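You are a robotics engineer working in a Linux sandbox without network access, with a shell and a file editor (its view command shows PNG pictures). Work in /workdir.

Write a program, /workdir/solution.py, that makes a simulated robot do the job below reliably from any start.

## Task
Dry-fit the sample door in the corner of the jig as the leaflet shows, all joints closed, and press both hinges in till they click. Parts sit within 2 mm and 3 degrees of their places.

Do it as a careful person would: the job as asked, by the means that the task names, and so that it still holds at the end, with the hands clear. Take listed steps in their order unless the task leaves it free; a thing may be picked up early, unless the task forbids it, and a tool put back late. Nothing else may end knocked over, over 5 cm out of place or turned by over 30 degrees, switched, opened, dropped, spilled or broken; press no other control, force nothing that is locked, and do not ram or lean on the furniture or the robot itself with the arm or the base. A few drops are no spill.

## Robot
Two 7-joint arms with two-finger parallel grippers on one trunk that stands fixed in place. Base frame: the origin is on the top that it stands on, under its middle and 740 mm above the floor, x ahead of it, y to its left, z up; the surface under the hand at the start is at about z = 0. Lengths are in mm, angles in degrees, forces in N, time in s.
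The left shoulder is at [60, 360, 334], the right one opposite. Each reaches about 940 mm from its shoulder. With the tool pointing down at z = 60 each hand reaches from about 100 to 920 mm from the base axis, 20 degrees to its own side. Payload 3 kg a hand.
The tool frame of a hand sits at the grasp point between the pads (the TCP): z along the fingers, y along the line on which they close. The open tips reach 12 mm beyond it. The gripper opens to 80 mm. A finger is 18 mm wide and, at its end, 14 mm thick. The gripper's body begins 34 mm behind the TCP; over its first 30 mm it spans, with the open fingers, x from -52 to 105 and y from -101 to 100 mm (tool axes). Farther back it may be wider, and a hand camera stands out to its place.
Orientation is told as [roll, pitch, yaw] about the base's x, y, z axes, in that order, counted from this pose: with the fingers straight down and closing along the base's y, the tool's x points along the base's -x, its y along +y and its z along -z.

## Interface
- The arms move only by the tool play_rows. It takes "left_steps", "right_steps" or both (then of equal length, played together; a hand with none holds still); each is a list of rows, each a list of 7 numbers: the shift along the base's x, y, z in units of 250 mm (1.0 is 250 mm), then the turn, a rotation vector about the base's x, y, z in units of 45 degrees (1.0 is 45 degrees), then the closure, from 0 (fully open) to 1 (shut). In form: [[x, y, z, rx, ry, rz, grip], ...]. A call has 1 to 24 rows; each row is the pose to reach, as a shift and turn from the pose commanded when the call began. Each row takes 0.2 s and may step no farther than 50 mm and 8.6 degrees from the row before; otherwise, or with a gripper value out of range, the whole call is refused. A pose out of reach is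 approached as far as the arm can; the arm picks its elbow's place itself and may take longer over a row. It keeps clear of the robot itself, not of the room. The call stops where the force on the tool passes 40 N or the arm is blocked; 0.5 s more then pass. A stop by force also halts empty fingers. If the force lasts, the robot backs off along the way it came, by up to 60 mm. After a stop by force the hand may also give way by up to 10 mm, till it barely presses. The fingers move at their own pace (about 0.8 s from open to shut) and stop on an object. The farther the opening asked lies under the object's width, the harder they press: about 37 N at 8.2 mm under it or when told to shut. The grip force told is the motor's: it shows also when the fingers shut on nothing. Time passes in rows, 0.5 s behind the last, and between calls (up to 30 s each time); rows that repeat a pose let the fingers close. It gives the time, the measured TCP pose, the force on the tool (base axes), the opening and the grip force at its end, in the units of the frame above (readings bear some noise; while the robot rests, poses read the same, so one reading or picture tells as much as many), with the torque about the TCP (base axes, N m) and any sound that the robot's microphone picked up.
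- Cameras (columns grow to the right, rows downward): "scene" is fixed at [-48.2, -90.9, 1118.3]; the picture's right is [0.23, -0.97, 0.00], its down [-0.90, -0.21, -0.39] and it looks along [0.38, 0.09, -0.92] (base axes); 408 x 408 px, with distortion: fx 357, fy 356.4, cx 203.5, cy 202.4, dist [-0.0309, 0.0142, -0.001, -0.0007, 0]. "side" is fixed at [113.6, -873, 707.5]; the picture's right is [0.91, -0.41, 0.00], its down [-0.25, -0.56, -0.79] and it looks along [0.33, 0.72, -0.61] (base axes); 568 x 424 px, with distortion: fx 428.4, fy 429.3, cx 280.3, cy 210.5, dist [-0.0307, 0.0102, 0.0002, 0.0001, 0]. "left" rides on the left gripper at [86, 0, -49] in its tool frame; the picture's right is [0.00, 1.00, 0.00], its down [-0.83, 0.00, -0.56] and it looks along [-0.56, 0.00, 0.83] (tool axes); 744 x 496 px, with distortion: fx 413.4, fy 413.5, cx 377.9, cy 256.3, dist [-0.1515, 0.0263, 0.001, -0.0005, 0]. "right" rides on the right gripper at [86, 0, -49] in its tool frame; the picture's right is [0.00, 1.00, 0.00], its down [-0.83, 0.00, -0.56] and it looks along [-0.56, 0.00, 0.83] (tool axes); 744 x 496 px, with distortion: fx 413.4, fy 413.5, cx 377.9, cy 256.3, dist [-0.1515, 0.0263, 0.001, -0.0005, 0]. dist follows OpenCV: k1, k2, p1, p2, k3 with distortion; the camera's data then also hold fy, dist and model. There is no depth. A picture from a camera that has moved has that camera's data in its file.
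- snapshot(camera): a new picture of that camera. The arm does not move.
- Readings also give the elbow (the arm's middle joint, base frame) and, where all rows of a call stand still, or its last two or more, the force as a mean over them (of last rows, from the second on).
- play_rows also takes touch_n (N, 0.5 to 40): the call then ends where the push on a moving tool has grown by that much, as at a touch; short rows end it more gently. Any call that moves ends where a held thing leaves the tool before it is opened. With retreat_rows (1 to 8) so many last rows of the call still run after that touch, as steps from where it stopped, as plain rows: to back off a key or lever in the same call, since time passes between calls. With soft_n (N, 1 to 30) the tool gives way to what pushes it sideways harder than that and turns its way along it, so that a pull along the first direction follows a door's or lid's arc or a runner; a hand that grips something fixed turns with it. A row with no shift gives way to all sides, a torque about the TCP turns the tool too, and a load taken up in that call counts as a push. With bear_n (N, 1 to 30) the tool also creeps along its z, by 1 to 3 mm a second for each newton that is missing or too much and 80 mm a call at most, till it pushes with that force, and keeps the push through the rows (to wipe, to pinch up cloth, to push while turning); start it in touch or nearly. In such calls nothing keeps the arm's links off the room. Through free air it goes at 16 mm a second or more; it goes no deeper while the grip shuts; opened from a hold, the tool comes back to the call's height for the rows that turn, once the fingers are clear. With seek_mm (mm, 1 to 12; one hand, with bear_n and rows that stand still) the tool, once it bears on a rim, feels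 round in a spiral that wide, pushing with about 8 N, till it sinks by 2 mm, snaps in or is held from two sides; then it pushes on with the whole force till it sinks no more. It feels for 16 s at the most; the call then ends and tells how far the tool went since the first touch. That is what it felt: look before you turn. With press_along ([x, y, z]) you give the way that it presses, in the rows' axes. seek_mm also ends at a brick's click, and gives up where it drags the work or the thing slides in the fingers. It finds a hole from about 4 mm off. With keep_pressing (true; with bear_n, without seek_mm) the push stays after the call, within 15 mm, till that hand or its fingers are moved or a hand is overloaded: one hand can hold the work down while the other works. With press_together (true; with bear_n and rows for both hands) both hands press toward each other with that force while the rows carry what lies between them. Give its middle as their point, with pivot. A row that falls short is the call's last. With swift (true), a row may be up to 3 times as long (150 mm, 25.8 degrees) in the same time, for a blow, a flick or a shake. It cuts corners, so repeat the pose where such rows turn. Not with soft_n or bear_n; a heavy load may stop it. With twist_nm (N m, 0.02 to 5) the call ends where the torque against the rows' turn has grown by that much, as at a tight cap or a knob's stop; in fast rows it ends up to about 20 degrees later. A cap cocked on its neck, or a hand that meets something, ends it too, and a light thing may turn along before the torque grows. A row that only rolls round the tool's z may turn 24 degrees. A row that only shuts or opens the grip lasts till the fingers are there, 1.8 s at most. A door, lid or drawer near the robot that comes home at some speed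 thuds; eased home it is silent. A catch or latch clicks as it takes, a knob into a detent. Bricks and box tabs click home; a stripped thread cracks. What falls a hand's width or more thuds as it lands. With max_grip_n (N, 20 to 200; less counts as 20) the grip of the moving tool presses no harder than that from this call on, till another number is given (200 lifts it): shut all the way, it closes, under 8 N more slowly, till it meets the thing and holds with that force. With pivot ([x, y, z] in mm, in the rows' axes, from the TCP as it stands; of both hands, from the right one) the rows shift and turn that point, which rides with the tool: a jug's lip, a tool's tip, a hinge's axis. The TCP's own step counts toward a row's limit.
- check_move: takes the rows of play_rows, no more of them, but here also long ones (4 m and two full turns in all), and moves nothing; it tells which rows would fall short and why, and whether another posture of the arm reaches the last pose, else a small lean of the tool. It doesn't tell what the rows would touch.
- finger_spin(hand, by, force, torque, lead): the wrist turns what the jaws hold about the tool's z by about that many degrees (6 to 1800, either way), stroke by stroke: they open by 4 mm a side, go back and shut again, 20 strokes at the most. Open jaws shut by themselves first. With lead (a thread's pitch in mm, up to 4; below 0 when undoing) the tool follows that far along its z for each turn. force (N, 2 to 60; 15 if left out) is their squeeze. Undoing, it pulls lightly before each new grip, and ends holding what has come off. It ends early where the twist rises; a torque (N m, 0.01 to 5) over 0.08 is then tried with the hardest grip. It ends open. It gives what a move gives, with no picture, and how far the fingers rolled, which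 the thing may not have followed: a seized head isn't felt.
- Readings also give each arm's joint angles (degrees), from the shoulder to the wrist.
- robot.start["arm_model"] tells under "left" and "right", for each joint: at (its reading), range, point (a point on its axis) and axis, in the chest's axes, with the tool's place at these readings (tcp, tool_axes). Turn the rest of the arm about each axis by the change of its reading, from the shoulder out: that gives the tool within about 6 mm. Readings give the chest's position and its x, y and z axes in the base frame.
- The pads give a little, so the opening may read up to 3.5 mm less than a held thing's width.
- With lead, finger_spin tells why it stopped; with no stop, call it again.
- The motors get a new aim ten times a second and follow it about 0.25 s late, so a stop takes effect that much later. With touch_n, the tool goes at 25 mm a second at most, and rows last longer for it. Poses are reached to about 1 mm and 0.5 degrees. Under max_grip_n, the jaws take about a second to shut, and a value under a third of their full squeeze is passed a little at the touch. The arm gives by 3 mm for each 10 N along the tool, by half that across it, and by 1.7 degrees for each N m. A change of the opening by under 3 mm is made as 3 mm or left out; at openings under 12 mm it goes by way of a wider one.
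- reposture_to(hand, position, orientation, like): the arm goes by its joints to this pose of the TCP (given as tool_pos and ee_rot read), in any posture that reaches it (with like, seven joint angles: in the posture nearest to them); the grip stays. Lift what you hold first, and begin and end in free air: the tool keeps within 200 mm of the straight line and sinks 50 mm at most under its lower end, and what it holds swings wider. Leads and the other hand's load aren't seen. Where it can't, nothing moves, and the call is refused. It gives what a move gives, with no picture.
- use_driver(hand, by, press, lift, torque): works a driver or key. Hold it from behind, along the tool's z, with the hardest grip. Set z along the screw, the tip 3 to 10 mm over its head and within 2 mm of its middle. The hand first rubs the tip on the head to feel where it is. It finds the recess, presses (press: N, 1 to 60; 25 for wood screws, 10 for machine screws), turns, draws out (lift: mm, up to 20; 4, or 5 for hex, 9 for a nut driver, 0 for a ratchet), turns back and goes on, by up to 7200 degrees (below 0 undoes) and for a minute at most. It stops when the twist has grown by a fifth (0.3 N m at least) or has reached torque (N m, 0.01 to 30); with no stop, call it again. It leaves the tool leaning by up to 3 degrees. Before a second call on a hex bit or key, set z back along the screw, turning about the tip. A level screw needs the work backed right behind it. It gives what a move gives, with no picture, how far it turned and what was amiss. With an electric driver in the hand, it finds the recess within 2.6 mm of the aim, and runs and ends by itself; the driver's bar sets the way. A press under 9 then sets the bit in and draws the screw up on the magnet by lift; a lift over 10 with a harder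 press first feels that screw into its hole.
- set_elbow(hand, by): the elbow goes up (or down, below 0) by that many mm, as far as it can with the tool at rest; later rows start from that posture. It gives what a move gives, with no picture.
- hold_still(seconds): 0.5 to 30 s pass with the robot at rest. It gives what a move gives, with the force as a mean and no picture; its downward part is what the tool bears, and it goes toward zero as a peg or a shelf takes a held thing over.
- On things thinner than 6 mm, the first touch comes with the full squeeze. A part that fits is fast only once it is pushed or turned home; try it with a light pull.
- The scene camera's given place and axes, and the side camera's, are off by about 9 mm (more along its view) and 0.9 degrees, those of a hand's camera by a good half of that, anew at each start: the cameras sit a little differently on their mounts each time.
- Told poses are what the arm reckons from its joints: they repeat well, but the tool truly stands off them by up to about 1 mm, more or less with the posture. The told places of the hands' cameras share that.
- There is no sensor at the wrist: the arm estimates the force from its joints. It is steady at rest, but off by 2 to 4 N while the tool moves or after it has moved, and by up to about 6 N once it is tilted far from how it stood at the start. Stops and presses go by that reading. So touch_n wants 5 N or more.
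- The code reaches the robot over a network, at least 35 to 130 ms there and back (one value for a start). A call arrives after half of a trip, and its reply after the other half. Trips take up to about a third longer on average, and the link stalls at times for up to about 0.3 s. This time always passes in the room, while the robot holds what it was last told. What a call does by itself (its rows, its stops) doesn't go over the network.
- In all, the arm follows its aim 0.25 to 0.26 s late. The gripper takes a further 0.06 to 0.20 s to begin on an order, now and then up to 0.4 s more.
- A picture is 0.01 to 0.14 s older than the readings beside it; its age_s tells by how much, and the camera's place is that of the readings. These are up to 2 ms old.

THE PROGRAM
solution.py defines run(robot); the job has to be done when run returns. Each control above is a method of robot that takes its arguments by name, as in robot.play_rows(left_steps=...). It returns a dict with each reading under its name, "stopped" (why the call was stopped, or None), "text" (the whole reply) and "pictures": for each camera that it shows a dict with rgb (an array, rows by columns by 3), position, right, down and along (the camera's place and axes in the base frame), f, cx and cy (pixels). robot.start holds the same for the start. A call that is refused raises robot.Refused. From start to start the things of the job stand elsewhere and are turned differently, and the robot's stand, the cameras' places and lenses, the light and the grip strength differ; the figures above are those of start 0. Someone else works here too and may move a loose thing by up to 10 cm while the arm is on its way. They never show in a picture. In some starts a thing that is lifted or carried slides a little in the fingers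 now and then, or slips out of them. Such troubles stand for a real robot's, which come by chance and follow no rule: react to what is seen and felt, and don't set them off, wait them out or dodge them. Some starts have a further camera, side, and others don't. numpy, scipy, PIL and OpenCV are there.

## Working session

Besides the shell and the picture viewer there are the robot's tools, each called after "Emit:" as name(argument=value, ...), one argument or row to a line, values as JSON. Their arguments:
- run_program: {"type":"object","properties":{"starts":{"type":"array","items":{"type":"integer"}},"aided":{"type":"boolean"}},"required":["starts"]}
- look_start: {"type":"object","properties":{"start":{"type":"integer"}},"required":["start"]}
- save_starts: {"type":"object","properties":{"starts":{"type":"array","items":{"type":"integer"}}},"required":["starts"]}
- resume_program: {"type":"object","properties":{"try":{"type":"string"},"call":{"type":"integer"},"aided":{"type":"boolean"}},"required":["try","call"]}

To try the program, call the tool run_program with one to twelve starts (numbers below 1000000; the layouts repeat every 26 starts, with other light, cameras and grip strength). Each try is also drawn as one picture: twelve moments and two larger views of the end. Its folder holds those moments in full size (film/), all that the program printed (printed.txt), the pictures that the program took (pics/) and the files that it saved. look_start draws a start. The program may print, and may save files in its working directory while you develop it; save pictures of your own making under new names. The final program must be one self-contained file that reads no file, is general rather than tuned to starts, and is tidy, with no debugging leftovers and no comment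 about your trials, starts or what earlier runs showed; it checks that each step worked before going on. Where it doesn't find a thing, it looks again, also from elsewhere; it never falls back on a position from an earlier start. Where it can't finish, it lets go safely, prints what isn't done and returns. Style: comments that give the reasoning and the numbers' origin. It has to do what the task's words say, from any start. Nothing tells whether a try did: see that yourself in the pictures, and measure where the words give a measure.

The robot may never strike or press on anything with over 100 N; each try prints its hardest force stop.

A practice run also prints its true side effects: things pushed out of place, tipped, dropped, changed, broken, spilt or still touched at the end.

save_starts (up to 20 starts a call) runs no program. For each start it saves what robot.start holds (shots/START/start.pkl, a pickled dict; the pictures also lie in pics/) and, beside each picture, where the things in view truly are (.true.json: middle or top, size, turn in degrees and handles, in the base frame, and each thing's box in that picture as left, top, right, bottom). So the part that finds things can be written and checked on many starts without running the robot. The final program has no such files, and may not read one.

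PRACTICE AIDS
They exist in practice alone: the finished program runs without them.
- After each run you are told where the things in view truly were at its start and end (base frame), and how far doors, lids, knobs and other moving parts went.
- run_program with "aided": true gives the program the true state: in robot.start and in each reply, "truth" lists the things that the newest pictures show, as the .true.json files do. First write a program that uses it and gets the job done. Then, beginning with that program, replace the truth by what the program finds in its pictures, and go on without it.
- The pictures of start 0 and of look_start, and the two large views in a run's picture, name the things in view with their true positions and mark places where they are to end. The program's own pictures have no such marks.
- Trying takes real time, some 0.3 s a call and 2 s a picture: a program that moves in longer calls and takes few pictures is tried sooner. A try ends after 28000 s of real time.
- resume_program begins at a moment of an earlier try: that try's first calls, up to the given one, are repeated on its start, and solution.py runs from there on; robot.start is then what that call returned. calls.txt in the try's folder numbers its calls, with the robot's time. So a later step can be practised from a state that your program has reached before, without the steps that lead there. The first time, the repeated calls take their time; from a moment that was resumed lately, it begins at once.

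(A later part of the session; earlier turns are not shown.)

```bash
cd /workdir; cat -n dev/p5_job.py
```

```text
     1	
     2	# ---------------------------------------------------------------------------------------------
     3	# The job
     4	# ---------------------------------------------------------------------------------------------
     5	
     6	HOVER = 75.0                # above a grip: the camera then sees a board's sides and one end
     7	CARRY_FLOOR = DOOR_TOP + 14                 # what is carried stays above this
     8	TOUCH = 9.0                 # N; safely over the 2 to 6 N by which the force reading drifts
     9	HARDEST_PRESS = 32.0        # N; a push fit needs up to 25 N, and the robot stops itself at 40 N
    10	ATTEMPTS = 12               # looks and actions allowed for one part
    11	ROUNDS = 36                 # looks at the whole door; eleven do if nothing goes wrong
    12	NEAR, NEAR_ENOUGH = 0.8, 1.4                # mm aimed for and mm accepted, of the 2 mm allowed
    13	PANEL_MIDDLE = vec(128.5, 152.5, PANEL_TOP)
    14	
    15	
    16	class Step:
    17	    """One part of the leaflet's sequence. `place` is its pose in the finished door. It is laid
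    18	    down at the offset `way[0]` from there and slid along the further offsets. An offset below zero
    19	    lies beyond a stop: the arm gives 1.5 mm for 10 N, so the joint is closed with about 10 N."""
    20	
    21	    def __init__(self, name, kind, x, y, yaw, way):
    22	        self.name, self.kind, self.way = name, kind, np.array(way, float)
    23	        self.place = Pose.flat(x, y, PANEL_TOP if kind is SLAT else DOOR_TOP, yaw)
    24	
    25	    def at(self, offset):
    26	        return self.place.shifted((*offset, 0))
    27	
    28	    def error(self, pose):
    29	        """Offset (x, y, z) of a pose from the place, and its turn in degrees."""
    30	        return pose.p - self.place.p, wrap(pose.yaw - self.place.yaw, 180 if self.kind is SLAT else 360)
    31	
    32	    def off(self, pose, limit):
    33	        """Whether a pose is off by over `limit` along x and along y. Where a fence or a groove's
    34	        bottom stops the part, a little beyond is the camera's error. A slat that stands a little
    35	        proud is left to the second rail."""
    36	        offset, yaw = self.error(pose)
    37	        stopped = (self.way[-1] < 0) | (self.kind is SLAT)
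    38	        off = (offset[:2] > (limit, 2.5 if self.kind is SLAT else limit)) | (offset[:2] < np.where(stopped, -2, -limit))
    39	        off[0] |= abs(yaw) > limit or abs(offset[2]) > 1.5
    40	        return off
    41	
    42	    def under_way(self, pose):
    43	        """Whether a part lies where it can be slid home from."""
    44	        offset, yaw = self.error(pose)
    45	        return ((offset[:2] > -3).all() and (offset[:2] < self.way[0] + 12).all()
    46	                and abs(offset[2]) < 2.5 and abs(yaw) < 8)
    47	
    48	
    49	# The door is 257 by 305 mm, with the 40 mm slats centred in it. The grooves are a good millimetre
    50	# deeper than the slats need, so the slats and the second rail are set by measure and not against a
    51	# stop. Slats are laid a finger's thickness apart; the last one must still touch the battens.
    52	STEPS = ([Step("bored stile", BORED_STILE, 28.5, 152.5, 90, [(4.5, 14), (1, 4), (-1.5, -1.5)]),
    53	          Step("first rail", RAIL, 128.5, 28.5, 180, [(23, 12), (14, -0.3), (-1.5, -1.2)])]
    54	         + [Step(f"slat {k + 1}", SLAT, 68.2 + 40 * k, 152.4, 90, [(gap, 20), (gap, 0)])
    55	            for k, gap in enumerate((27, 23, 23, 19.5))]
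    56	         + [Step("second rail", RAIL, 128.5, 276.5, 0, [(23, 25), (13, 17), (0.4, 17), (0.4, 0), (-1.2, 0)]),
    57	            Step("plain stile", PLAIN_STILE, 228.5, 152.5, -90, [(29, 12), (16, -0.3), (-2, -1.2)])])
    58	
    59	
    60	def above(pose, height=HOVER):
    61	    return pose.shifted(UP * height)
    62	
    63	
    64	def pinch(x, depth, yaw, pitch):
    65	    """A grip across a board, in the board's frame, with the tips `depth` under its top face."""
    66	    lowest = TIP * math.cos(math.radians(pitch)) + FINGER_WIDTH / 2 * abs(math.sin(math.radians(pitch)))
    67	    return Pose((x, 0, lowest - depth), tool_axes(yaw, pitch))
    68	
    69	
    70	def floor_under(hinge):
    71	    return min(hinge(np.c_[body.outline, np.full(len(body.outline), z)])[:, 2].min()
    72	               for body in HINGE_BODIES for z in (body.bottom, body.top))
    73	
    74	
    75	def arm_way(hinge):
    76	    """The heading in which a lying hinge's arm points."""
    77	    return math.degrees(math.atan2(hinge.R[1, 2], hinge.R[0, 2]))
    78	
    79	
    80	def lying_grip(hinge, along, heading, pitch, lowest):
    81	    """A grip on a lying hinge's arm, `along` mm from the flange, in the hinge's frame. The heading
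    82	    counts from the way the arm points; the TCP stays `lowest` above the floor."""
    83	    point = hinge((0, ARM_MIDDLE, along))
    84	    point[2] = max(point[2], floor_under(hinge) + lowest)
    85	    return hinge.inverse() * Pose(point, tool_axes(arm_way(hinge) + heading, pitch))
    86	
    87	
    88	def tilted_grip(hinge):
    89	    """The hand leans over the arm's tip by 47 degrees: its body then just clears the floor."""
    90	    return lying_grip(hinge, ARM_TOP - 13, 0, 47, 18)
    91	
    92	
    93	def wing_grip(hinge, side, heading, pitch):
    94	    """A grip on a lying hinge from a dowel's end to the flange's face, clear of the cup. The
    95	    hand's long side then lies along the hinge, which suits one that lies close by the leaflet."""
    96	    point = hinge((28.5 * side, -3, -3.3))
    97	    point[2] = floor_under(hinge) + 15 + abs(pitch) / 12
    98	    return hinge.inverse() * Pose(point, tool_axes(arm_way(hinge) + heading, pitch))
    99	
   100	
   101	def upright_grip(heading, pitch):
   102	    """From above. At the heading 90 the camera sees the flange and, past it, the bores."""
   103	    return Pose((0, ARM_MIDDLE, ARM_TOP - 13), tool_axes(heading, pitch))
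   104	
   105	
   106	class Joiner(Shop):
   107	    """Puts the door together. Each part is looked at, the action that its state calls for is
   108	    done, and it is looked at again, until it lies in its place."""
   109	
   110	    def __init__(self, robot):
   111	        super().__init__(robot)
   112	        self.held = None                    # the thing in the busy hand, and the grip on it
   113	        self.closed = False                 # whether the last look showed every joint closed
   114	
   115	    @property
   116	    def boards(self):
   117	        return [thing for thing in self.fitted if thing.kind is not HINGE]
   118	
   119	    # -- gripping -----------------------------------------------------------------------------
   120	
   121	    def finger_room(self, thing, tool, width):
   122	        """How far each finger may open beyond `width` and still be as far off the neighbours."""
   123	        others = [other for other in self.loose + self.fitted if other is not thing]
   124	        for spare in (4, 3, 2.2, 1.6):
   125	            points = tool([(x, side * (width / 2 + y), TIP) for side in (1, -1) for x in (-9, 0, 9)
   126	                           for y in np.linspace(2, FINGER_THICK + 2 * spare, 4)])
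   127	            if all(body.distance(points).min() > 0 for body in others + JIG_BODIES):
   128	                return spare
   129	        return 1.5
   130	
   131	    def grip_option(self, thing, grip, width, penalty, goal, askew=0):
   132	        """An option for `choose`: gripping a thing across `width` and bringing it to the pose
   133	        `goal`. Jaws that come `askew` turn the thing to themselves as they shut."""
   134	        tool = Pose(thing.pose(grip.p), turn(2, askew) @ thing.pose.R @ grip.R)
   135	        span = width
   136	        if thing.kind is HINGE:
   137	            span = 16 + (width + 24 * abs(math.sin(math.radians(askew)))) / math.cos(math.radians(askew))
   138	        spare = self.finger_room(thing, tool, span)
   139	        return (penalty + (4 - spare) ** 2, [[above(pose), pose] for pose in (tool, goal * grip)],
   140	                thing.pose.inverse() * tool, grip, width, span + 2 * spare)
   141	
   142	    def close_on(self, arm, thing, tool, width, opening):
   143	        """Come down to a grip with the jaws at `opening`, shut them and check the width held. The
   144	        thing may have been moved meanwhile, so the tips feel their way from above its top."""
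   145	        arm.closure = 1 - opening / FULL_GAP
   146	        top = max(DOOR_TOP, thing.pose(thing.kind.corners)[:, 2].max())
   147	        arm.go(above(tool, max(20, top + 5 + TIP - tool.p[2])), settle=1)
   148	        if arm.move(tool, 10, touch_n=TOUCH):
   149	            raise Trouble("the fingers met something on their way down")
   150	        arm.set_gap(0)
   151	        if not width - 6 < arm.gap < width + 2:
   152	            raise Trouble("the grip missed")
   153	
   154	    def take(self, thing, options):
   155	        """Grip a thing in the best of some ways, after a last look from just above it. Returns
   156	        the arm, the grip and where the hand is to bring it."""
   157	        arm, (_, (poses, (_, put)), approach, grip, width, opening) = self.choose(options)
   158	        self.use(arm)
   159	        arm.travel(poses)
   160	        arm.set_gap(FULL_GAP)
   161	        if not self.measure(thing, [self.snap(arm)], slack=np.inf):
   162	            raise Trouble(f"the {thing.kind.name} is not where it was")
   163	        self.close_on(arm, thing, thing.pose * approach, width, opening)
   164	        return arm, grip, put
   165	
   166	    def carry(self, arm, thing, grip, put):
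   167	        """Lift what the hand grips and bring it over `put`. It may swivel between the pads, so it
   168	        is taken to reach as far as it would with 10 degrees either way."""
   169	        outline = grip.inverse()(thing.kind.outline)
   170	        arm.load, self.held = np.vstack([outline @ turn(1, swivel) for swivel in (-10, 10)]), (thing, grip)
   171	        start, end = (above(pose, max(40, CARRY_FLOOR + 4 - pose(arm.load)[:, 2].min())) for pose in (arm.aim, put))
   172	        arm.go(start, 12)
   173	        arm.travel([end, put, above(put)], CARRY_FLOOR)
   174	        if arm.gap < 5:
   175	            raise Trouble(f"the {thing.kind.name} has slipped out")
   176	
   177	    def set_down(self, arm, put, press):
   178	        """Lower what is held till it lies. It may have slid down in the fingers by some mm."""
   179	        arm.go(above(put, 20), 12)
   180	        if not arm.move(above(put, 6), 4, touch_n=TOUCH):
   181	            arm.move(above(put, -press), 1.5, touch_n=TOUCH)
   182	        if arm.pose.p[2] > put.p[2] + 8:
   183	            raise Trouble("something is in the way where a part is to be set down")
   184	
   185	    def let_go(self, arm, spare):
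   186	        arm.load, self.held = NO_LOAD, None
   187	        arm.set_gap(min(FULL_GAP, arm.gap + 1 + 2 * spare))
   188	        arm.go(above(arm.aim, 12), 12)
   189	        arm.go(above(arm.aim, HOVER - 12), 35)
   190	
   191	    def recover(self):
   192	        """After a setback: put down what is still held, right where it is, and rise clear."""
   193	        self.setbacks += 1
   194	        arm = self.busy
   195	        if self.held:
   196	            thing, grip = self.held
   197	            if arm.gap > 5 and arm.force[2] < TOUCH:
   198	                lowest = (arm.pose * grip.inverse())(thing.kind.corners)[:, 2].min()
   199	                arm.move(above(arm.aim, -lowest - 3), 3, touch_n=TOUCH)
   200	            thing.pose = arm.pose * grip.inverse()
   201	            arm.load, self.held = NO_LOAD, None
   202	        if arm.closure > 0.99 and arm.gap > 2:
   203	            arm.set_gap(min(FULL_GAP, arm.gap + 6))
   204	        arm.move(above(arm.aim, max(5, 130 - arm.aim.p[2])), 20)
   205	
   206	    # -- boards -------------------------------------------------------------------------------
   207	
   208	    def lay(self, thing, step):
   209	        """Carry a board to the jig. The frame's parts are held by their top 8 mm, so that the
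   210	        fingers clear fence and battens. A slat goes on into the rail's groove before it is let
   211	        go, since the last one would tip off the battens' ends."""
   212	        kind, options = thing.kind, []
   213	        for x, yaw, pitch in itertools.product((0, -15, 15, -30, 30, -45, 45), (0, 180), (0, 12, -10, 24)):
   214	            # Near a slat's middle the fingers go down between the battens, elsewhere they may not.
   215	            depth = 8 if kind is not SLAT else 8.5 if abs(x) <= 15 else 5
   216	            penalty = abs(pitch) / 5 + (x / 25) ** 2 + 3 * (depth < 8)
   217	            for flip in (0, 180) if kind is SLAT else (0,):
   218	                options.append(self.grip_option(thing, pinch(x, depth, yaw, pitch), kind.width, penalty,
   219	                                                step.at(step.way[0]) * Pose.flat(0, 0, 0, flip)))
   220	        arm, grip, put = self.take(thing, options)
   221	        self.carry(arm, thing, grip, put)
   222	        self.set_down(arm, put, 0.5)
   223	        if kind is SLAT:
   224	            arm.move(arm.aim.shifted((*(step.way[1] - step.way[0]), 0)), 3, touch_n=TOUCH)
   225	        laid = arm.pose * grip.inverse()
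   226	        thing.pose = Pose.flat(*laid.p[:2], step.place.p[2], laid.yaw)
   227	        self.let_go(arm, 1.5 if kind is SLAT else 2.2)
   228	
   229	    def slide(self, thing, step, trim, afresh=False):
   230	        """Slide a part of the frame home, held by its top 4.6 mm: the fingers pass over the slats.
   231	        A joint that has jammed is first drawn open, and closed `afresh`."""
   232	        offset = step.error(thing.pose)[0][:2]
   233	        options = [self.grip_option(thing, pinch(x, 4.6, yaw, pitch), thing.kind.width,
   234	                                    abs(pitch) / 3 + (x / 15) ** 2, step.place)
   235	                   for x, yaw, pitch in itertools.product((0, -20, 20), (0, 180), (0, 12))]
   236	        arm, (_, (poses, _), _, grip, width, opening) = self.choose(options)
   237	        self.use(arm)
   238	        arm.travel(poses)
   239	        self.close_on(arm, thing, thing.pose * grip, width, opening)
   240	        for stop in step.way[-2:0:-1] if afresh else ():
   241	            offset = np.maximum(offset, stop)
   242	            arm.move(step.at(offset) * grip, 3, touch_n=20)
   243	        for stop in step.way[1:-1]:
   244	            if (offset > stop + 1).any():
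   245	                offset = np.minimum(offset, stop)
   246	                arm.move(step.at(offset + trim) * grip, 4, touch_n=20)
   247	        arm.move(step.at(step.way[-1] + trim) * grip, 3, settle=2, touch_n=20)
   248	        thing.pose = step.at(np.maximum(0, (arm.pose * grip.inverse()).p - step.place.p)[:2])
   249	        self.let_go(arm, 2.2)
< truncated lines 250-270 >
...(start, 22), settle=2)
   271	        if arm.move(start, 10, touch_n=TOUCH):
   272	            raise Trouble("the fingers met something on their way down")
   273	        arm.move(tool, 3, settle=1, touch_n=15)
   274	        offset[axis] = max(0, (arm.pose.p - end) @ back)
   275	        thing.pose = step.at(offset[:2])
   276	        arm.go(arm.aim.shifted(back * 4))
   277	        arm.go(above(arm.aim), 35)
   278	
   279	    def fit_board(self, thing, step):
   280	        trim, aimed, nudges = np.zeros(2), np.zeros(2, bool), 0
   281	        for _ in range(ATTEMPTS):
   282	            try:
   283	                self.observe(thing)
   284	                offset = step.error(thing.pose)[0][:2]
   285	                off = step.off(thing.pose, NEAR if nudges < 3 else NEAR_ENOUGH)
   286	                if not off.any():
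   287	                    return
   288	                # What is left after a slide or push is the arm's own error; the next one allows for it.
   289	                trim -= 0.7 * offset * (aimed & off & (np.abs(offset) < 2.5))
   290	                jammed = (aimed & (offset > 2.5)).any()
   291	                aimed[:] = False
   292	                if not step.under_way(thing.pose):
   293	                    self.lay(thing, step)
   294	                    continue
   295	                if step.kind is SLAT:
   296	                    axis = int(offset[1] > 2.5)
   297	                    self.push(thing, step, axis, trim)
   298	                    aimed[axis] = True
   299	                else:
   300	                    self.slide(thing, step, trim, jammed)
   301	                    aimed[:] = True
   302	                    thing.groove_known &= not jammed
   303	                nudges += 1
   304	            except Trouble:
   305	                self.recover()
   306	        raise Trouble(f"the {step.name} could not be fitted")
   307	
   308	    def take_out(self, thing, step):
   309	        """Undo a step: draw the part out the way it went in, and put it back where it was found."""
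   310	        options = [self.grip_option(thing, pinch(0, 4.6, yaw, pitch), thing.kind.width, pitch / 3,
   311	                                    thing.home * Pose.flat(0, 0, 0, flip))
   312	                   for yaw, flip, pitch in itertools.product((0, 180), (0, 180), (0, 12, 24))]
   313	        arm, grip, put = self.take(thing, options)
   314	        offset = step.error(thing.pose)[0][:2]
   315	        for stop in step.way[::-1]:
   316	            arm.move(arm.aim.shifted((*np.maximum(0, stop - offset), 0)), 3, touch_n=20)
   317	            offset = np.maximum(offset, stop)
   318	        self.fitted.remove(thing)
   319	        self.loose.append(thing)
   320	        self.carry(arm, thing, grip, put)
   321	        self.set_down(arm, put, 0.5)
   322	        thing.pose = put * grip.inverse()
   323	        self.let_go(arm, 2.2)
   324	
   325	    def review(self):
   326	        """Look at the door so far. If a part has been knocked out of it, those that came later are
   327	        taken out too, so that the work can go on from there in the leaflet's order."""
   328	        view = self.look_down(DOOR_CORNERS, 300)
   329	        self.anchor(view)
   330	        for k, (thing, step) in enumerate(zip(self.boards, STEPS)):
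   331	            fit = Fit(step.kind.shape, step.place, [view], (5, 5, 0, 0, 0, 2), self.covers(thing))
   332	            if fit.hits.sum() > 0.55 * fit.shown.sum() - 3:
   333	                thing.pose = fit.pose
   334	                continue
   335	            self.search(thing)
   336	            if np.abs(step.error(thing.pose)[0]).max() > 12 or not step.under_way(thing.pose):
   337	                for later in list(zip(self.boards, STEPS))[:k:-1]:
   338	                    self.take_out(*later)
   339	                self.fitted.remove(thing)
   340	                self.loose.append(thing)
   341	                return
   342	
   343	    def open_joint(self, limit):
   344	        """The part of a finished frame to bear on if a joint has opened by over `limit`, as (thing,
   345	        step), or None. The stiles hold the rails lengthways, and the frame holds the slats."""
   346	        if len(self.boards) < len(STEPS):
   347	            return None
   348	        frame = [(thing, step) for thing, step in zip(self.boards, STEPS) if step.kind is not SLAT]
   349	        off = [step.off(thing.pose, limit) & (step.kind is not RAIL, True) for thing, step in frame]
   350	        # The plain stile drives all the others before it to the back fence.
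   351	        return frame[next((k for k in range(3) if off[k][1]), 3)] if np.any(off) else None
   352	
   353	    def close_up(self, thing, step):
   354	        if step.kind is BORED_STILE:        # its hinges leave no room for a grip
   355	            self.push(thing, step, 1, vec(0, -1.2))
   356	        else:
   357	            self.slide(thing, step, np.zeros(2))
   358	
   359	    # -- hinges -------------------------------------------------------------------------------
   360	
   361	    def staging_options(self, thing):
   362	        hinge, options = thing.pose, []
   363	        if hinge.R[2, 2] > 0.9:
   364	            place = Pose(PANEL_MIDDLE + UP * CUP_DEPTH, turn(2, 90))
   365	            return [self.grip_option(thing, upright_grip(heading, pitch), ARM_WIDTH, abs(pitch) / 10, place)
   366	                    for heading, pitch in itertools.product(range(0, 360, 90), (0, 15, -15, 30))]
   367	        for way in (90, -90):
   368	            place = Pose(PANEL_MIDDLE + (0, -0.6 * way, hinge.p[2] - floor_under(hinge)),
   369	                         turn(2, way - arm_way(hinge)) @ hinge.R)
   370	            tilted = place * tilted_grip(place)
   371	            later = min(arm.cost([above(tilted), tilted]) for arm in self.arms)
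   372	            for heading, askew, pitch in itertools.product((0, 180), (0, -15, 15, -30, 30, -42, 42), (0, 20, -10, 35, 47)):
   373	                grip = lying_grip(hinge, 44 + abs(askew) / 6, heading, pitch, 15 + abs(pitch) / 14)
   374	                options.append(self.grip_option(thing, grip, ARM_WIDTH, later + abs(askew) / 6 + abs(pitch) / 10,
   375	                                                place, askew))
   376	            for side, heading, pitch in itertools.product((1, -1), (90, 270), (0, 20)):
   377	                options.append(self.grip_option(thing, wing_grip(hinge, side, heading, pitch), 15,
   378	                                                later + 4 + pitch / 5, place))
   379	        return options
   380	
   381	    def stage(self, thing):
   382	        """Bring a hinge from wherever it is to the middle of the door's panel. There is room there
   383	        for the next grip, which there may not be beside the leaflet."""
   384	        arm, grip, put = self.take(thing, self.staging_options(thing))
   385	        self.carry(arm, thing, grip, put)
   386	        self.set_down(arm, put, 1.5)
   387	        thing.pose = put * grip.inverse()
   388	        self.let_go(arm, 12)
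   389	
   390	    def stand_up(self, thing):
   391	        """Turn a staged hinge upright and stand it on a rail. The hand ends leaning the other
   392	        way by 60 degrees, camera down, so the camera has to hang beyond the door's edge."""
   393	        side, options = np.sign(thing.pose.R[2, 1]), []
   394	        for x, (y, yaw), askew in itertools.product((150, 110), ((280, 0), (25, 180)), (0, -25, 25)):
   395	            stand = Pose.flat(x, y, DOOR_TOP + CUP_DEPTH, yaw + askew + 90 - 90 * side)
   396	            options.append(self.grip_option(thing, tilted_grip(thing.pose), ARM_WIDTH, abs(askew) / 12, stand))
   397	        arm, grip, put = self.take(thing, options)
   398	        self.carry(arm, thing, grip, put)
   399	        self.set_down(arm, put, 1)
   400	        thing.pose = put * grip.inverse()
   401	        self.let_go(arm, 14)
   402	
   403	    def line_up(self, arm, grip, seat):
   404	        """Where the hand has to be for the held hinge to sit in its bores, from one picture that
   405	        shows both. The hinge may have slid or swivelled between the pads."""
   406	        view = self.snap(arm)
   407	        held = max((Fit(HINGE_SHAPE, arm.pose * Pose((x, 0, z), np.eye(3)) * grip.inverse(), [view],
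   408	                        (5, 1, 5, 0.5, 3, 0.5), reaches=(14, 8, 5, 3), axes=arm.pose.R)
   409	                    for x, z in itertools.product((0, -3, 3), (0, 5, 10))), key=lambda fit: fit.share)
   410	        bores = Fit(BORES, seat, [view], (3, 3, 0, 0, 0, 1), [(held.pose, body) for body in HINGE_BODIES])
   411	        if held.share < 0.58 or bores.share < 0.7:
   412	            raise Trouble("the hinge and its bores are not clearly seen")
   413	        return bores.pose * held.pose.inverse() * arm.pose
   414	
   415	    def insert(self, arm, put):
   416	        """Lower a hinge into its bores. They are 0.7 mm wider than it is, so where it meets their
   417	        rim it is tried that far to each side; feeling round under load would drag the door."""
   418	        for aside in ((0, 0), (0.7, 0), (-0.7, 0), (0, 0.7), (0, -0.7)):
   419	            over = put.shifted((*aside, CUP_DEPTH + 2.5))
   420	            arm.go(over, 6, settle=1)
   421	            arm.go(over.shifted((over.p - arm.pose.p) * (1, 1, 0)), settle=1)
   422	            arm.move(above(arm.aim, -CUP_DEPTH), 1.5, touch_n=TOUCH)
   423	            if arm.pose.p[2] < put.p[2] + 6:
   424	                return
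   425	        raise Trouble("the hinge does not enter its bores")
   426	
   427	    def press_in(self, thing, seat):
   428	        """Take an upright hinge from above, put it into its bores unless it is there already, and
   429	        bear on it about 4 N harder at a time. True once it has clicked."""
   430	        options = [self.grip_option(thing, upright_grip(90, pitch), ARM_WIDTH, abs(pitch) / 2, seat)
   431	                   for pitch in (0, -10, 10, 20)]
   432	        arm, grip, put = self.take(thing, options)
   433	        arm.clicked = False
   434	        if np.linalg.norm(thing.pose.p - seat.p) > 6:
   435	            self.carry(arm, thing, grip, put)
   436	            arm.go(above(put, 28), 12)
   437	            self.insert(arm, self.line_up(arm, grip, seat))
   438	        thing.pose = seat
   439	        for _ in range(20):
   440	            if arm.clicked or arm.force[2] > HARDEST_PRESS or arm.move(above(arm.aim, -2), settle=1):
   441	                break
   442	        arm.move(arm.pose, 3, settle=1)     # unwinds the arm, which would else flick the door
   443	        self.let_go(arm, 8)
   444	        return arm.clicked
   445	
   446	    def fit_hinge(self, thing, seat):
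   447	        self.mark_hinges(but=thing)
   448	        for _ in range(ATTEMPTS):
   449	            try:
   450	                self.observe(thing)
   451	                hinge = thing.pose
   452	                try:
   453	                    if hinge.R[2, 2] > 0.9:
   454	                        if self.press_in(thing, seat):
   455	                            return
   456	                    elif abs(hinge.R[1, 2]) > 0.85 and np.abs(hinge((0, 0, 55)) - PANEL_MIDDLE)[:2].max() < 25:
   457	                        self.stand_up(thing)
   458	                    else:
   459	                        self.stage(thing)
   460	                except OutOfReach:
   461	                    self.setbacks += 1
   462	                    self.stage(thing)
   463	            except Trouble:
   464	                self.recover()
   465	        raise Trouble("a hinge could not be pressed in")
   466	
   467	    # -- the whole ----------------------------------------------------------------------------
   468	
   469	    def next_loose(self, kind):
   470	        """The next part of a kind. Boards are taken from the far side, so that those close to a
   471	        shoulder have room round them in their turn; hinges from the side away from the leaflet."""
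   472	        for height in (380, 300, 440, None):
   473	            things = [thing for thing in self.loose if thing.kind is kind]
   474	            if things:
   475	                self.setbacks = 0
   476	                return min(things, key=lambda thing: -thing.pose((0, 0, 30))[1] if kind is HINGE else thing.pose.p[0])
   477	            if height:
   478	                self.survey(height)
   479	        raise Trouble(f"no {kind.name} is to be seen")
   480	
   481	    def fit_next(self):
   482	        count = len(self.boards)
   483	        thing = self.next_loose(STEPS[count].kind if count < len(STEPS) else HINGE)
   484	        if thing.kind is HINGE:
   485	            self.fit_hinge(thing, self.boards[0].pose * SEATS[len(self.fitted) - count])
   486	        else:
   487	            self.fit_board(thing, STEPS[count])
   488	        self.loose.remove(thing)
   489	        self.fitted.append(thing)
   490	        self.mark_hinges()
   491	
   492	    def build(self):
   493	        """Look at the door and do the first thing that it lacks, until it lacks nothing. A gap
   494	        that will not close is given up by and by, so that it does not hold up the hinges."""
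   495	        self.get_ready()
   496	        closings = troubles = 0
   497	        for _ in range(ROUNDS):
   498	            try:
   499	                if self.fitted:
   500	                    self.review()
   501	                joint = self.open_joint(min(1 + 0.15 * closings, 1.8))
   502	                if joint and closings < 8:
   503	                    closings += 1
   504	                    self.close_up(*joint)
   505	                elif len(self.fitted) < sum(NEEDED.values()):
   506	                    self.fit_next()
   507	                else:
   508	                    self.closed = not joint
   509	                    return
   510	            except Trouble:
   511	                troubles += 1
   512	                if troubles > 4:
   513	                    raise
   514	                self.recover()
   515	
   516	    def stand_back(self):
   517	        """Put down whatever is held, and take the hand away from the work."""
   518	        if self.busy:
   519	            self.recover()
   520	            self.park(self.busy)
   521	
   522	
   523	def run(robot):
   524	    joiner = Joiner(robot)
   525	    for part in (joiner.build, joiner.stand_back):
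   526	        try:
   527	            part()
   528	        except Trouble as trouble:
   529	            print(f"Stopped: {trouble}.")
   530	    boards = len(joiner.boards)
   531	    to_do = [step.name for step in STEPS[boards:]] + ["first hinge", "second hinge"][len(joiner.fitted) - boards:]
   532	    to_do += [] if joiner.closed else ["a last look that shows all joints closed"]
   533	    print("Not done: " + ", ".join(to_do) if to_do else "The door is closed and both hinges have clicked in.")
```

```bash
cd /workdir; cat -n dev/p4_shop.py
```

```text
     1	
     2	# ---------------------------------------------------------------------------------------------
     3	# Looking around: the jig, the cameras' calibration and the whereabouts of the parts
     4	# ---------------------------------------------------------------------------------------------
     5	
     6	JIG_MIDDLE = vec(135, 160, JIG_TOP)
     7	DOOR_CORNERS = corners((-10, -10, DOOR_TOP), (270, 320, DOOR_TOP))
     8	JIG_CORNERS = corners((-22, -22, JIG_TOP), (284, 335, JIG_TOP))
     9	AREA = vec(-280, -420), vec(440, 740)       # the clear table round the jig, in the jig's frame
    10	BENCH_EDGE = -287.0                         # behind the table; its top is at 160, with tools on it
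    11	SURVEY = [(260, -170), (30, -170), (-90, 500), (170, 500)]
    12	NEEDED = {BORED_STILE: 1, PLAIN_STILE: 1, RAIL: 2, SLAT: 4, HINGE: 2}
    13	
    14	
    15	class Thing:
    16	    """A part, and its poses in the jig's frame when first seen and when last seen or set down."""
    17	
    18	    def __init__(self, kind, pose):
    19	        self.kind, self.home, self.pose = kind, pose, pose
    20	        self.groove_known = kind in (SLAT, HINGE)
    21	
    22	    def distance(self, points):
    23	        return self.kind.body.distance(self.pose.inverse()(points))
    24	
    25	
    26	def patch(middle, half_x, half_y):
    27	    return middle + corners((-half_x, -half_y, 0), (half_x, half_y, 0))
    28	
    29	
    30	class Shop:
    31	    """The two arms, what they have seen, and the looking that keeps this up to date."""
    32	
    33	    def __init__(self, robot):
    34	        self.robot, self.room = robot, Room()
    35	        self.arms = [Arm(robot, name, self.room) for name in ("left", "right")]
    36	        self.arms[0].other, self.arms[1].other = self.arms[::-1]
    37	        self.busy = None                    # the arm at work; the other one is parked
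    38	        self.loose, self.fitted = [], []
    39	        self.setbacks = 0                   # on the present part; each makes choices vary more
    40	        self.whim = np.random.default_rng(0)
    41	
    42	    def park(self, arm, floor=70.0):
    43	        """High up at the arm's own side, above anything that stands on the table."""
    44	        arm.travel([arm.frame.inverse() * Pose((330, 600 * arm.side, 400), tool_axes(40 * arm.side))], floor)
    45	        arm.parked = arm.joints
    46	
    47	    def use(self, arm):
    48	        if self.busy not in (None, arm):
    49	            self.park(self.busy)
    50	        self.busy = arm
    51	
    52	    def choose(self, options, arms=None):
    53	        """Of options (penalty, groups of poses, anything), the one that an arm does most easily,
    54	        as (arm, option). The poses of a group are reached from one another by rows."""
    55	        best, least = None, np.inf
    56	        penalties = [option[0] + self.whim.uniform(0, 2 * self.setbacks) for option in options]
    57	        for penalty, option in sorted(zip(penalties, options), key=lambda pair: pair[0]):
    58	            for arm in arms or self.arms:
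    59	                cost = penalty + (1.5 if self.busy not in (None, arm) else 0.0)
    60	                for poses in option[1]:
    61	                    # A stretched arm gives way more, and reaches across the other one's place.
    62	                    cost += max(0, np.linalg.norm((arm.frame(poses[0].p) - arm.shoulder)[:2]) - 520) / 70
    63	                    cost += arm.cost(poses) if cost < least else np.inf
    64	                if cost < least:
    65	                    best, least = (arm, option), cost
    66	        if best is None:
    67	            raise OutOfReach("no arm reaches there")
    68	        return best
    69	
    70	    # -- taking pictures ----------------------------------------------------------------------
    71	
    72	    def snap(self, arm):
    73	        return View(self.robot.snapshot(camera=arm.name)["pictures"][arm.name], arm)
    74	
    75	    def look(self, points, eyes, arms=None, floor=70.0):
    76	        """A picture of `points` from one of the places `eyes`; the earlier ones are preferred."""
    77	        options = []
    78	        for (rank, eye), yaw, pitch in itertools.product(enumerate(eyes), range(0, 360, 30), (0, 16, 32)):
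    79	            axes = tool_axes(yaw, pitch)
    80	            x, y, z = ((points - eye) @ axes @ CAMERA_AXES).T
    81	            # 1 is the picture's border, or the row where the fingers begin.
    82	            off = max(np.abs(x / z).max() / 0.9, np.abs(y / z + 0.14).max() / 0.47)
    83	            if z.min() > 0 and off < 1.5:
    84	                penalty = 0.8 * min(rank, 1) + off ** 2 + 15 * max(0, off - 1)
    85	                options.append((penalty, [[Pose(eye - axes @ CAMERA_AT, axes)]]))
    86	        arm, (_, (poses,)) = self.choose(options, arms)
    87	        self.use(arm)
    88	        arm.travel(poses, floor)
    89	        return self.snap(arm)
    90	
    91	    def look_down(self, points, height, arms=None, floor=70.0):
    92	        middle = points.mean(0)
    93	        eyes = [vec(*middle[:2], 0) + vec(x, y, 1) * height
    94	                for x, y in ((0, 0), (0.3, 0), (-0.3, 0), (0, 0.3), (0, -0.3))]
    95	        return self.look(points, eyes, arms, floor)
    96	
    97	    def covers(self, but=None):
    98	        """Bodies that may hide edges: the jig's and those of the fitted parts."""
    99	        return ([(Pose.flat(0, 0, 0, 0), body) for body in JIG_BODIES[2:4]]
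   100	                + [(thing.pose, thing.kind.body) for thing in self.fitted if thing is not but])
   101	
   102	    def anchor(self, view, thing=None):
   103	        """Re-seat a picture on the jig that it shows: this takes the arm's own error of up to a
   104	        millimetre out of what is measured in it."""
   105	        covers = self.covers()[2:] + ([(thing.pose, thing.kind.body)] if thing else [])
   106	        fit = Fit(JIG, Pose.flat(0, 0, 0, 0), [view], (2, 2, 0, 0, 0, 0.5), covers, (4, 3, 2, 2))
   107	        if fit.share > 0.6:
   108	            view.told = fit.pose.inverse() * view.told
   109	
   110	    # -- getting ready ------------------------------------------------------------------------
   111	
   112	    def jig_in(self, views, low, high, yaw):
   113	        (score, pose), = Plan(views, low, high, 4.0).search(JIG, Pose.flat(0, 0, 0, 0), yaw + np.arange(-30, 31, 3), 1)
   114	        return pose if score > 0.25 else None
   115	
   116	    def find_jig(self):
   117	        """The jig's rough pose in the base frame: from the fixed camera, or else by the hands."""
   118	        views = [View(self.robot.snapshot(camera="scene")["pictures"]["scene"])]
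   119	        for y in (200, -200, 550, -550, None):
   120	            jig = self.jig_in(views, (-50, -1000), (900, 1000), 180)
   121	            if jig:
   122	                return jig
   123	            if y:
   124	                views.append(self.look_down(patch(vec(380, y, 0), 150, 250), 480, floor=340))
   125	        raise Trouble("the jig is nowhere to be seen")
   126	
   127	    def mark_room(self, frame, foot, half_width):
   128	        """Tell the arms about the leaflet, whose struts stand 80 mm in from its sides, and to keep
   129	        above whatever is beyond the clear area."""
   130	        card, face = Pose((0, 0, 0), turn(0, LEAFLET_SLOPE)), (turn(0, LEAFLET_SLOPE) @ UP, (0, -3, 0))
   131	        self.room.set_box("card", frame * foot * card, (-half_width, -3, -7), (half_width, 302, 3))
   132	        self.room.set_box("struts", frame * foot, (80 - half_width, -3, 0), (half_width - 80, 180, 270), [face])
   133	        self.room.set_box("bench", frame, (-900, -900, 0), (BENCH_EDGE, 1500, 165))
   134	        self.room.set_box("tools", frame, (-900, -900, 0), (BENCH_EDGE - 50, 1500, 330))
   135	        self.room.set_box("beside", frame, (-900, AREA[1][1], 0), (200, 1500, 270))
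   136	
   137	    def calibrate(self, arm):
   138	        """A hand camera sits up to 15 mm and a degree off its told place. Seen with the wrist
   139	        turned different ways, the jig gives both that error and its own pose; two views side by
   140	        side tell the jig's turn from the camera's."""
   141	        views = [self.look_down(JIG_CORNERS, 340, [arm], floor=120)]
   142	        jig = self.jig_in(views, (-130, -130), (400, 450), 0)
   143	        if jig is None:
   144	            raise Trouble(f"the {arm.name} camera does not see the jig")
   145	        wide = (24, 14, 8, 4, 2, 2)
   146	        fit = Fit(JIG, jig, views, reaches=wide, mount=arm.mount)
   147	        for yaw, aside in ((-120, 0), (-65, 0), (0, 140), (0, -140), (65, 0), (120, 0)):
   148	            options = []
   149	            for less, height in itertools.product((1, 0.8, 0.6), (190, 240)):
   150	                axes = tool_axes(180 + yaw * less)
   151	                eye = fit.pose(JIG_MIDDLE + (0, aside * less, 0)) - axes @ CAMERA_AXES[:, 2] * height / CAMERA_AXES[2, 2]
   152	                options.append((10 * (1 - less) + height / 200, [[Pose(eye - axes @ CAMERA_AT, axes)]]))
   153	            try:
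   154	                arm.travel(self.choose(options, [arm])[1][1][0], 110)
   155	            except Trouble:
   156	                continue
   157	            views.append(self.snap(arm))
   158	            fit = Fit(JIG, fit.pose, views, reaches=wide, mount=arm.mount)
   159	        if len(views) < 6 or fit.share < 0.8:
   160	            raise Trouble(f"the {arm.name} camera could not be calibrated")
   161	        arm.shift_frame(fit.pose)
   162	
   163	    def find_leaflet(self):
   164	        points = corners((-50, -110, 0), (-170, 420, 240))[[0, 2, 5, 7]]
   165	        view = self.look(points, [vec(x, 155, 380) for x in (130, 60, 200)])
   166	        rest = Pose((0, 0, 0), turn(0, LEAFLET_SLOPE))
   167	        (_, pose), = Plan([view], (-320, -220), (20, 530), 4.0).search(LEAFLET, rest, range(78, 103, 2), 1)
   168	        fit = Fit(LEAFLET, pose, [view], covers=self.covers())
   169	        if fit.share > 0.5 and fit.slack < 1.5:
   170	            self.mark_room(view.arm.frame, fit.pose * rest.inverse(), 213)
   171	
   172	    def get_ready(self):
   173	        for arm in self.arms:
   174	            arm.move(arm.aim.shifted(UP * max(1, 400 - arm.aim.p[2])), 40)
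   175	            arm.parked = arm.joints
   176	        for arm in self.arms:
   177	            self.park(arm, 340)
   178	        jig = self.find_jig()
   179	        # Until the leaflet has been seen, a broad strip behind the back fence is kept clear.
   180	        self.mark_room(jig, Pose.flat(-10, 160, 0, 90), 300)
   181	        for arm in self.arms:
   182	            arm.shift_frame(jig)
   183	        for arm in list(self.arms):
   184	            for attempt in range(3):
   185	                try:
   186	                    self.calibrate(arm)
   187	                    break
   188	                except Trouble:
   189	                    arm.mount[:] = 0
   190	            else:
   191	                self.arms.remove(arm)       # the jig is out of this arm's reach
   192	        if not self.arms:
   193	            raise Trouble("neither hand camera could be calibrated")
   194	        self.mark_room(self.arms[0].frame, Pose.flat(-40, 157, 0, 90), 270)
   195	        self.find_leaflet()
   196	
   197	    # -- finding parts ------------------------------------------------------------------------
   198	
   199	    def bore_side(self, pose, views):
   200	        """+1 or -1 if a stile has bores on that side of its middle line, 0 if it is plain."""
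   201	        spots = {side: pose([(x + dx, 18 * side, 0) for x in (-90, 90) for dx in (-5, 0, 5)]) for side in (1, -1)}
   202	        plain = pose([(x, 0, 0) for x in range(-140, 141, 10)])
   203	        view = max(views, key=lambda view: view.sees(view.project(plain)).sum() - abs(view.camera.p[2]) / 1e3)
   204	        for side, points in spots.items():
   205	            points = points[view.sees(view.project(points))]
   206	            if len(points) and np.median(view.warmth(points)) > np.median(view.warmth(plain)) + 0.25:
   207	                return side
   208	        return 0
   209	
   210	    def may_rest(self, kind, pose, floor, things):
   211	        """Whether what is under a part, the jig or one of `things`, may hold it at the height `floor`.
   212	        One picture alone does not tell a near thing from a far one well."""
   213	        points = pose([kind.middle + (x * kind.length, 0, z * kind.thick) for x in np.linspace(-0.4, 0.4, 9)
   214	                       for z in ((0,) if kind is not HINGE or pose.R[2, 2] > 0.9 else (-0.35, 0.4))])
   215	        tops = [(body, body.top) for body in JIG_BODIES]
   216	        tops += [(thing, thing.pose.p[2]) for thing in things if thing.kind is not HINGE]
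   217	        under = np.max([top * (body.distance(points * (1, 1, 0) + UP * (top - 1)) < 0) for body, top in tops], 0)
   218	        return under.min() - 3 < floor < max(under.max(), kind.laid_out_on) + 3
   219	
   220	    def sightings(self, kind, plan, floors, known):
   221	        """Likely poses of a kind of part that lies on one of the heights `floors`, best first,
   222	        leaving out the places of the things `known`."""
   223	        yaws = range(0, 360, 6) if kind is HINGE else range(0, 180, 3)
   224	        found = []
   225	        for rest, floor in itertools.product(kind.rests, floors):
   226	            for score, pose in plan.search(kind.shape, rest.shifted(UP * floor), yaws, 8):
   227	                if score > 0.2 and self.may_rest(kind, pose, floor, known):
   228	                    fit = Fit(kind.shape, pose, plan.views, covers=self.covers(), reaches=(6, 4, 2))
   229	                    found.append((score * (fit.share + fit.worst), fit.pose))
   230	        things = []
   231	        for worth, pose in sorted(found, key=lambda item: -item[0]):
   232	            middle = pose(kind.middle)
   233	            if kind in (BORED_STILE, PLAIN_STILE) and (kind is BORED_STILE) != bool(self.bore_side(pose, plan.views)):
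   234	                continue
   235	            if worth > 0.2 and all(other.distance(middle) > 3 for other in known + things):
   236	                things.append(Thing(kind, pose))
   237	        return things
   238	
   239	    def survey(self, height=380):
   240	        """Look over the whole table, and list the loose parts afresh."""
   241	        views = []
   242	        for x, y in SURVEY:
   243	            try:
   244	                views.append(self.look_down(patch(vec(x, y, 0), 120, 220), height))
   245	            except Trouble:
   246	                continue
   247	        self.loose = []
   248	        plan = Plan(views, *AREA, 2.5)
   249	        for kind, count in NEEDED.items():
   250	            count -= sum(thing.kind is kind for thing in self.fitted)
   251	            if count:
   252	                self.loose += self.sightings(kind, plan, [kind.laid_out_on], self.loose + self.fitted)[:count]
   253	        self.mark_hinges()
   254	
   255	    def mark_hinges(self, but=None):
   256	        """Hinges are the only parts tall enough to be in the way of a gripper's body."""
   257	        for k in range(NEEDED[HINGE]):
   258	            self.room.solids.pop(("hinge", k), None)
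   259	        for k, thing in enumerate(t for t in self.loose + self.fitted if t.kind is HINGE and t is not but):
   260	            self.room.set_box(("hinge", k), self.arms[0].frame * thing.pose, HINGE.low, HINGE.high)
   261	
   262	    def measure(self, thing, views, slack=1.6):
   263	        """Fit a thing near its known pose; True, and the pose is kept, if it is really there.
   264	        It is taken to rest as before unless another height or tilt fits clearly better."""
   265	        kind, covers = thing.kind, self.covers(thing)
   266	        level = Fit(kind.shape, thing.pose, views, ON_TABLE, covers)
   267	        for shift in ((4, 0, 0), (-4, 0, 0), (0, 4, 0), (0, -4, 0)):
   268	            if level.worth < 1.05:
   269	                other = Fit(kind.shape, thing.pose.shifted(shift), views, ON_TABLE, covers)
   270	                level = max(level, other, key=lambda fit: fit.worth)
   271	        best, pose = level, level.pose
   272	        if level.worth < 1.1:
   273	            roll = 5 if kind is HINGE or len(views) > 1 else 0.5
   274	            free = Fit(kind.shape, pose, views, (10, 10, 10, roll, 5, 5), covers, axes=pose.R)
   275	            if free.worth > level.worth + 0.1:
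   276	                best = free
   277	                if np.abs(free.pose(kind.corners) - pose(kind.corners))[:, 2].max() > 3.5:
   278	                    pose = free.pose
   279	        # Metal shows its edges less well; an upright hinge's flange all but hides its cup.
   280	        share, worst = (0.78, 0.45) if kind is not HINGE else (0.58, 0.3 if pose.R[2, 2] < 0.9 else -1)
   281	        if best.share > share and best.worst > worst and level.slack < slack:
   282	            thing.pose = pose
   283	            return True
   284	        return False
   285	
   286	    def look_at(self, thing, arms=None):
   287	        points = thing.pose(thing.kind.corners)
   288	        on_jig = JIG_BODIES[4].distance(vec(*points.mean(0)[:2], 5)) < 0
   289	        height = 190 if thing.kind is HINGE else 260
   290	        view = self.look_down(points + (JIG_MIDDLE - points.mean(0)) * (0.3, 0.3, 0) * on_jig, height, arms)
   291	        if on_jig:
   292	            self.anchor(view, thing)
   293	        return view
   294	
   295	    def observe(self, thing):
   296	        """Bring a thing's pose up to date, searching for it if it is not where it was."""
   297	        if not self.measure(thing, [self.look_at(thing)]):
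   298	            self.search(thing)
   299	        if not thing.groove_known:
   300	            self.find_groove(thing)
   301	
   302	    def search(self, thing):
   303	        """Look for a thing that was moved or dropped: round its last place, then further out."""
   304	        last, kind = thing.pose.p * (1, 1, 0), thing.kind
   305	        others = [other for other in self.loose + self.fitted if other is not thing]
   306	        for x, y in [last[:2], JIG_MIDDLE[:2], *SURVEY]:
   307	            try:
   308	                view = self.look_down(patch(vec(x, y, 0), 150, 220), 400)
   309	            except Trouble:
   310	                continue
   311	            plan = Plan([view], np.maximum(AREA[0], (x - 300, y - 340)), np.minimum(AREA[1], (x + 300, y + 340)), 2.5)
   312	            for found in self.sightings(kind, plan, (0, JIG_TOP, BATTEN_TOP, PANEL_TOP, DOOR_TOP), others)[:3]:
   313	                try:
   314	                    close = self.look_at(found)
   315	                except Trouble:
   316	                    continue
   317	                if self.measure(found, [close]) or self.measure(found, [view, close]):
   318	                    thing.pose, thing.groove_known = found.pose, found.groove_known
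   319	                    return
   320	        raise Trouble(f"a {kind.name} is nowhere to be seen")
   321	
   322	    def shows_groove(self, thing, side):
   323	        """Look at one long side of a board at a slant. A groove is a band of bare wood between two
   324	        painted ones, warmer than both by 0.25 or more. None if that side is not to be seen."""
   325	        face = side * thing.kind.width / 2
   326	        bands = vec(*[[(x, face, z) for x in range(-60, 61, 5)] for z in (-3, -10.5, -16)])
   327	        eyes = [thing.pose((x, face + side * out, out * 1.2)) for out in (105, 160) for x in (0, 50, -50, 100, -100)]
   328	        try:
   329	            view = self.look(thing.pose(bands[0]), eyes)
   330	        except Trouble:
   331	            return None
   332	        seen = Thing(thing.kind, thing.pose)
   333	        if not self.measure(seen, [view], np.inf):
   334	            return None
   335	        points = seen.pose(bands)
   336	        shown = view.sees(view.project(points)).all(0)
   337	        for place, body in self.covers(thing) + [(t.pose, t.kind.body) for t in self.loose if t is not thing]:
   338	            shown &= ~body.hides(place.inverse()(points[2]), place.inverse()(view.camera.p), 0)
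   339	        if shown.sum() < 8:
   340	            return None
   341	        upper, middle, lower = np.median(view.warmth(points[:, shown] + UP * vec(-2, 0, 2)[:, None, None, None]), 2).T
   342	        return (middle - np.maximum(upper, lower)).max() > 0.15
   343	
   344	    def find_groove(self, thing):
   345	        """Turn a board's frame so that -y is its grooved side. Only a groove that was seen settles
   346	        this; a plain side gives a guess, which is checked once the board lies on the jig."""
   347	        guess = -1
   348	        for side in sorted((-1, 1), key=lambda side: -side * thing.pose.R[0, 1]):
   349	            grooved = self.shows_groove(thing, side)
   350	            if grooved is not None:
   351	                guess = side if grooved else -side
   352	            if grooved:
   353	                thing.groove_known = True
   354	                break
   355	        thing.pose = thing.pose * Pose.flat(0, 0, 0, 90 + 90 * guess)
```

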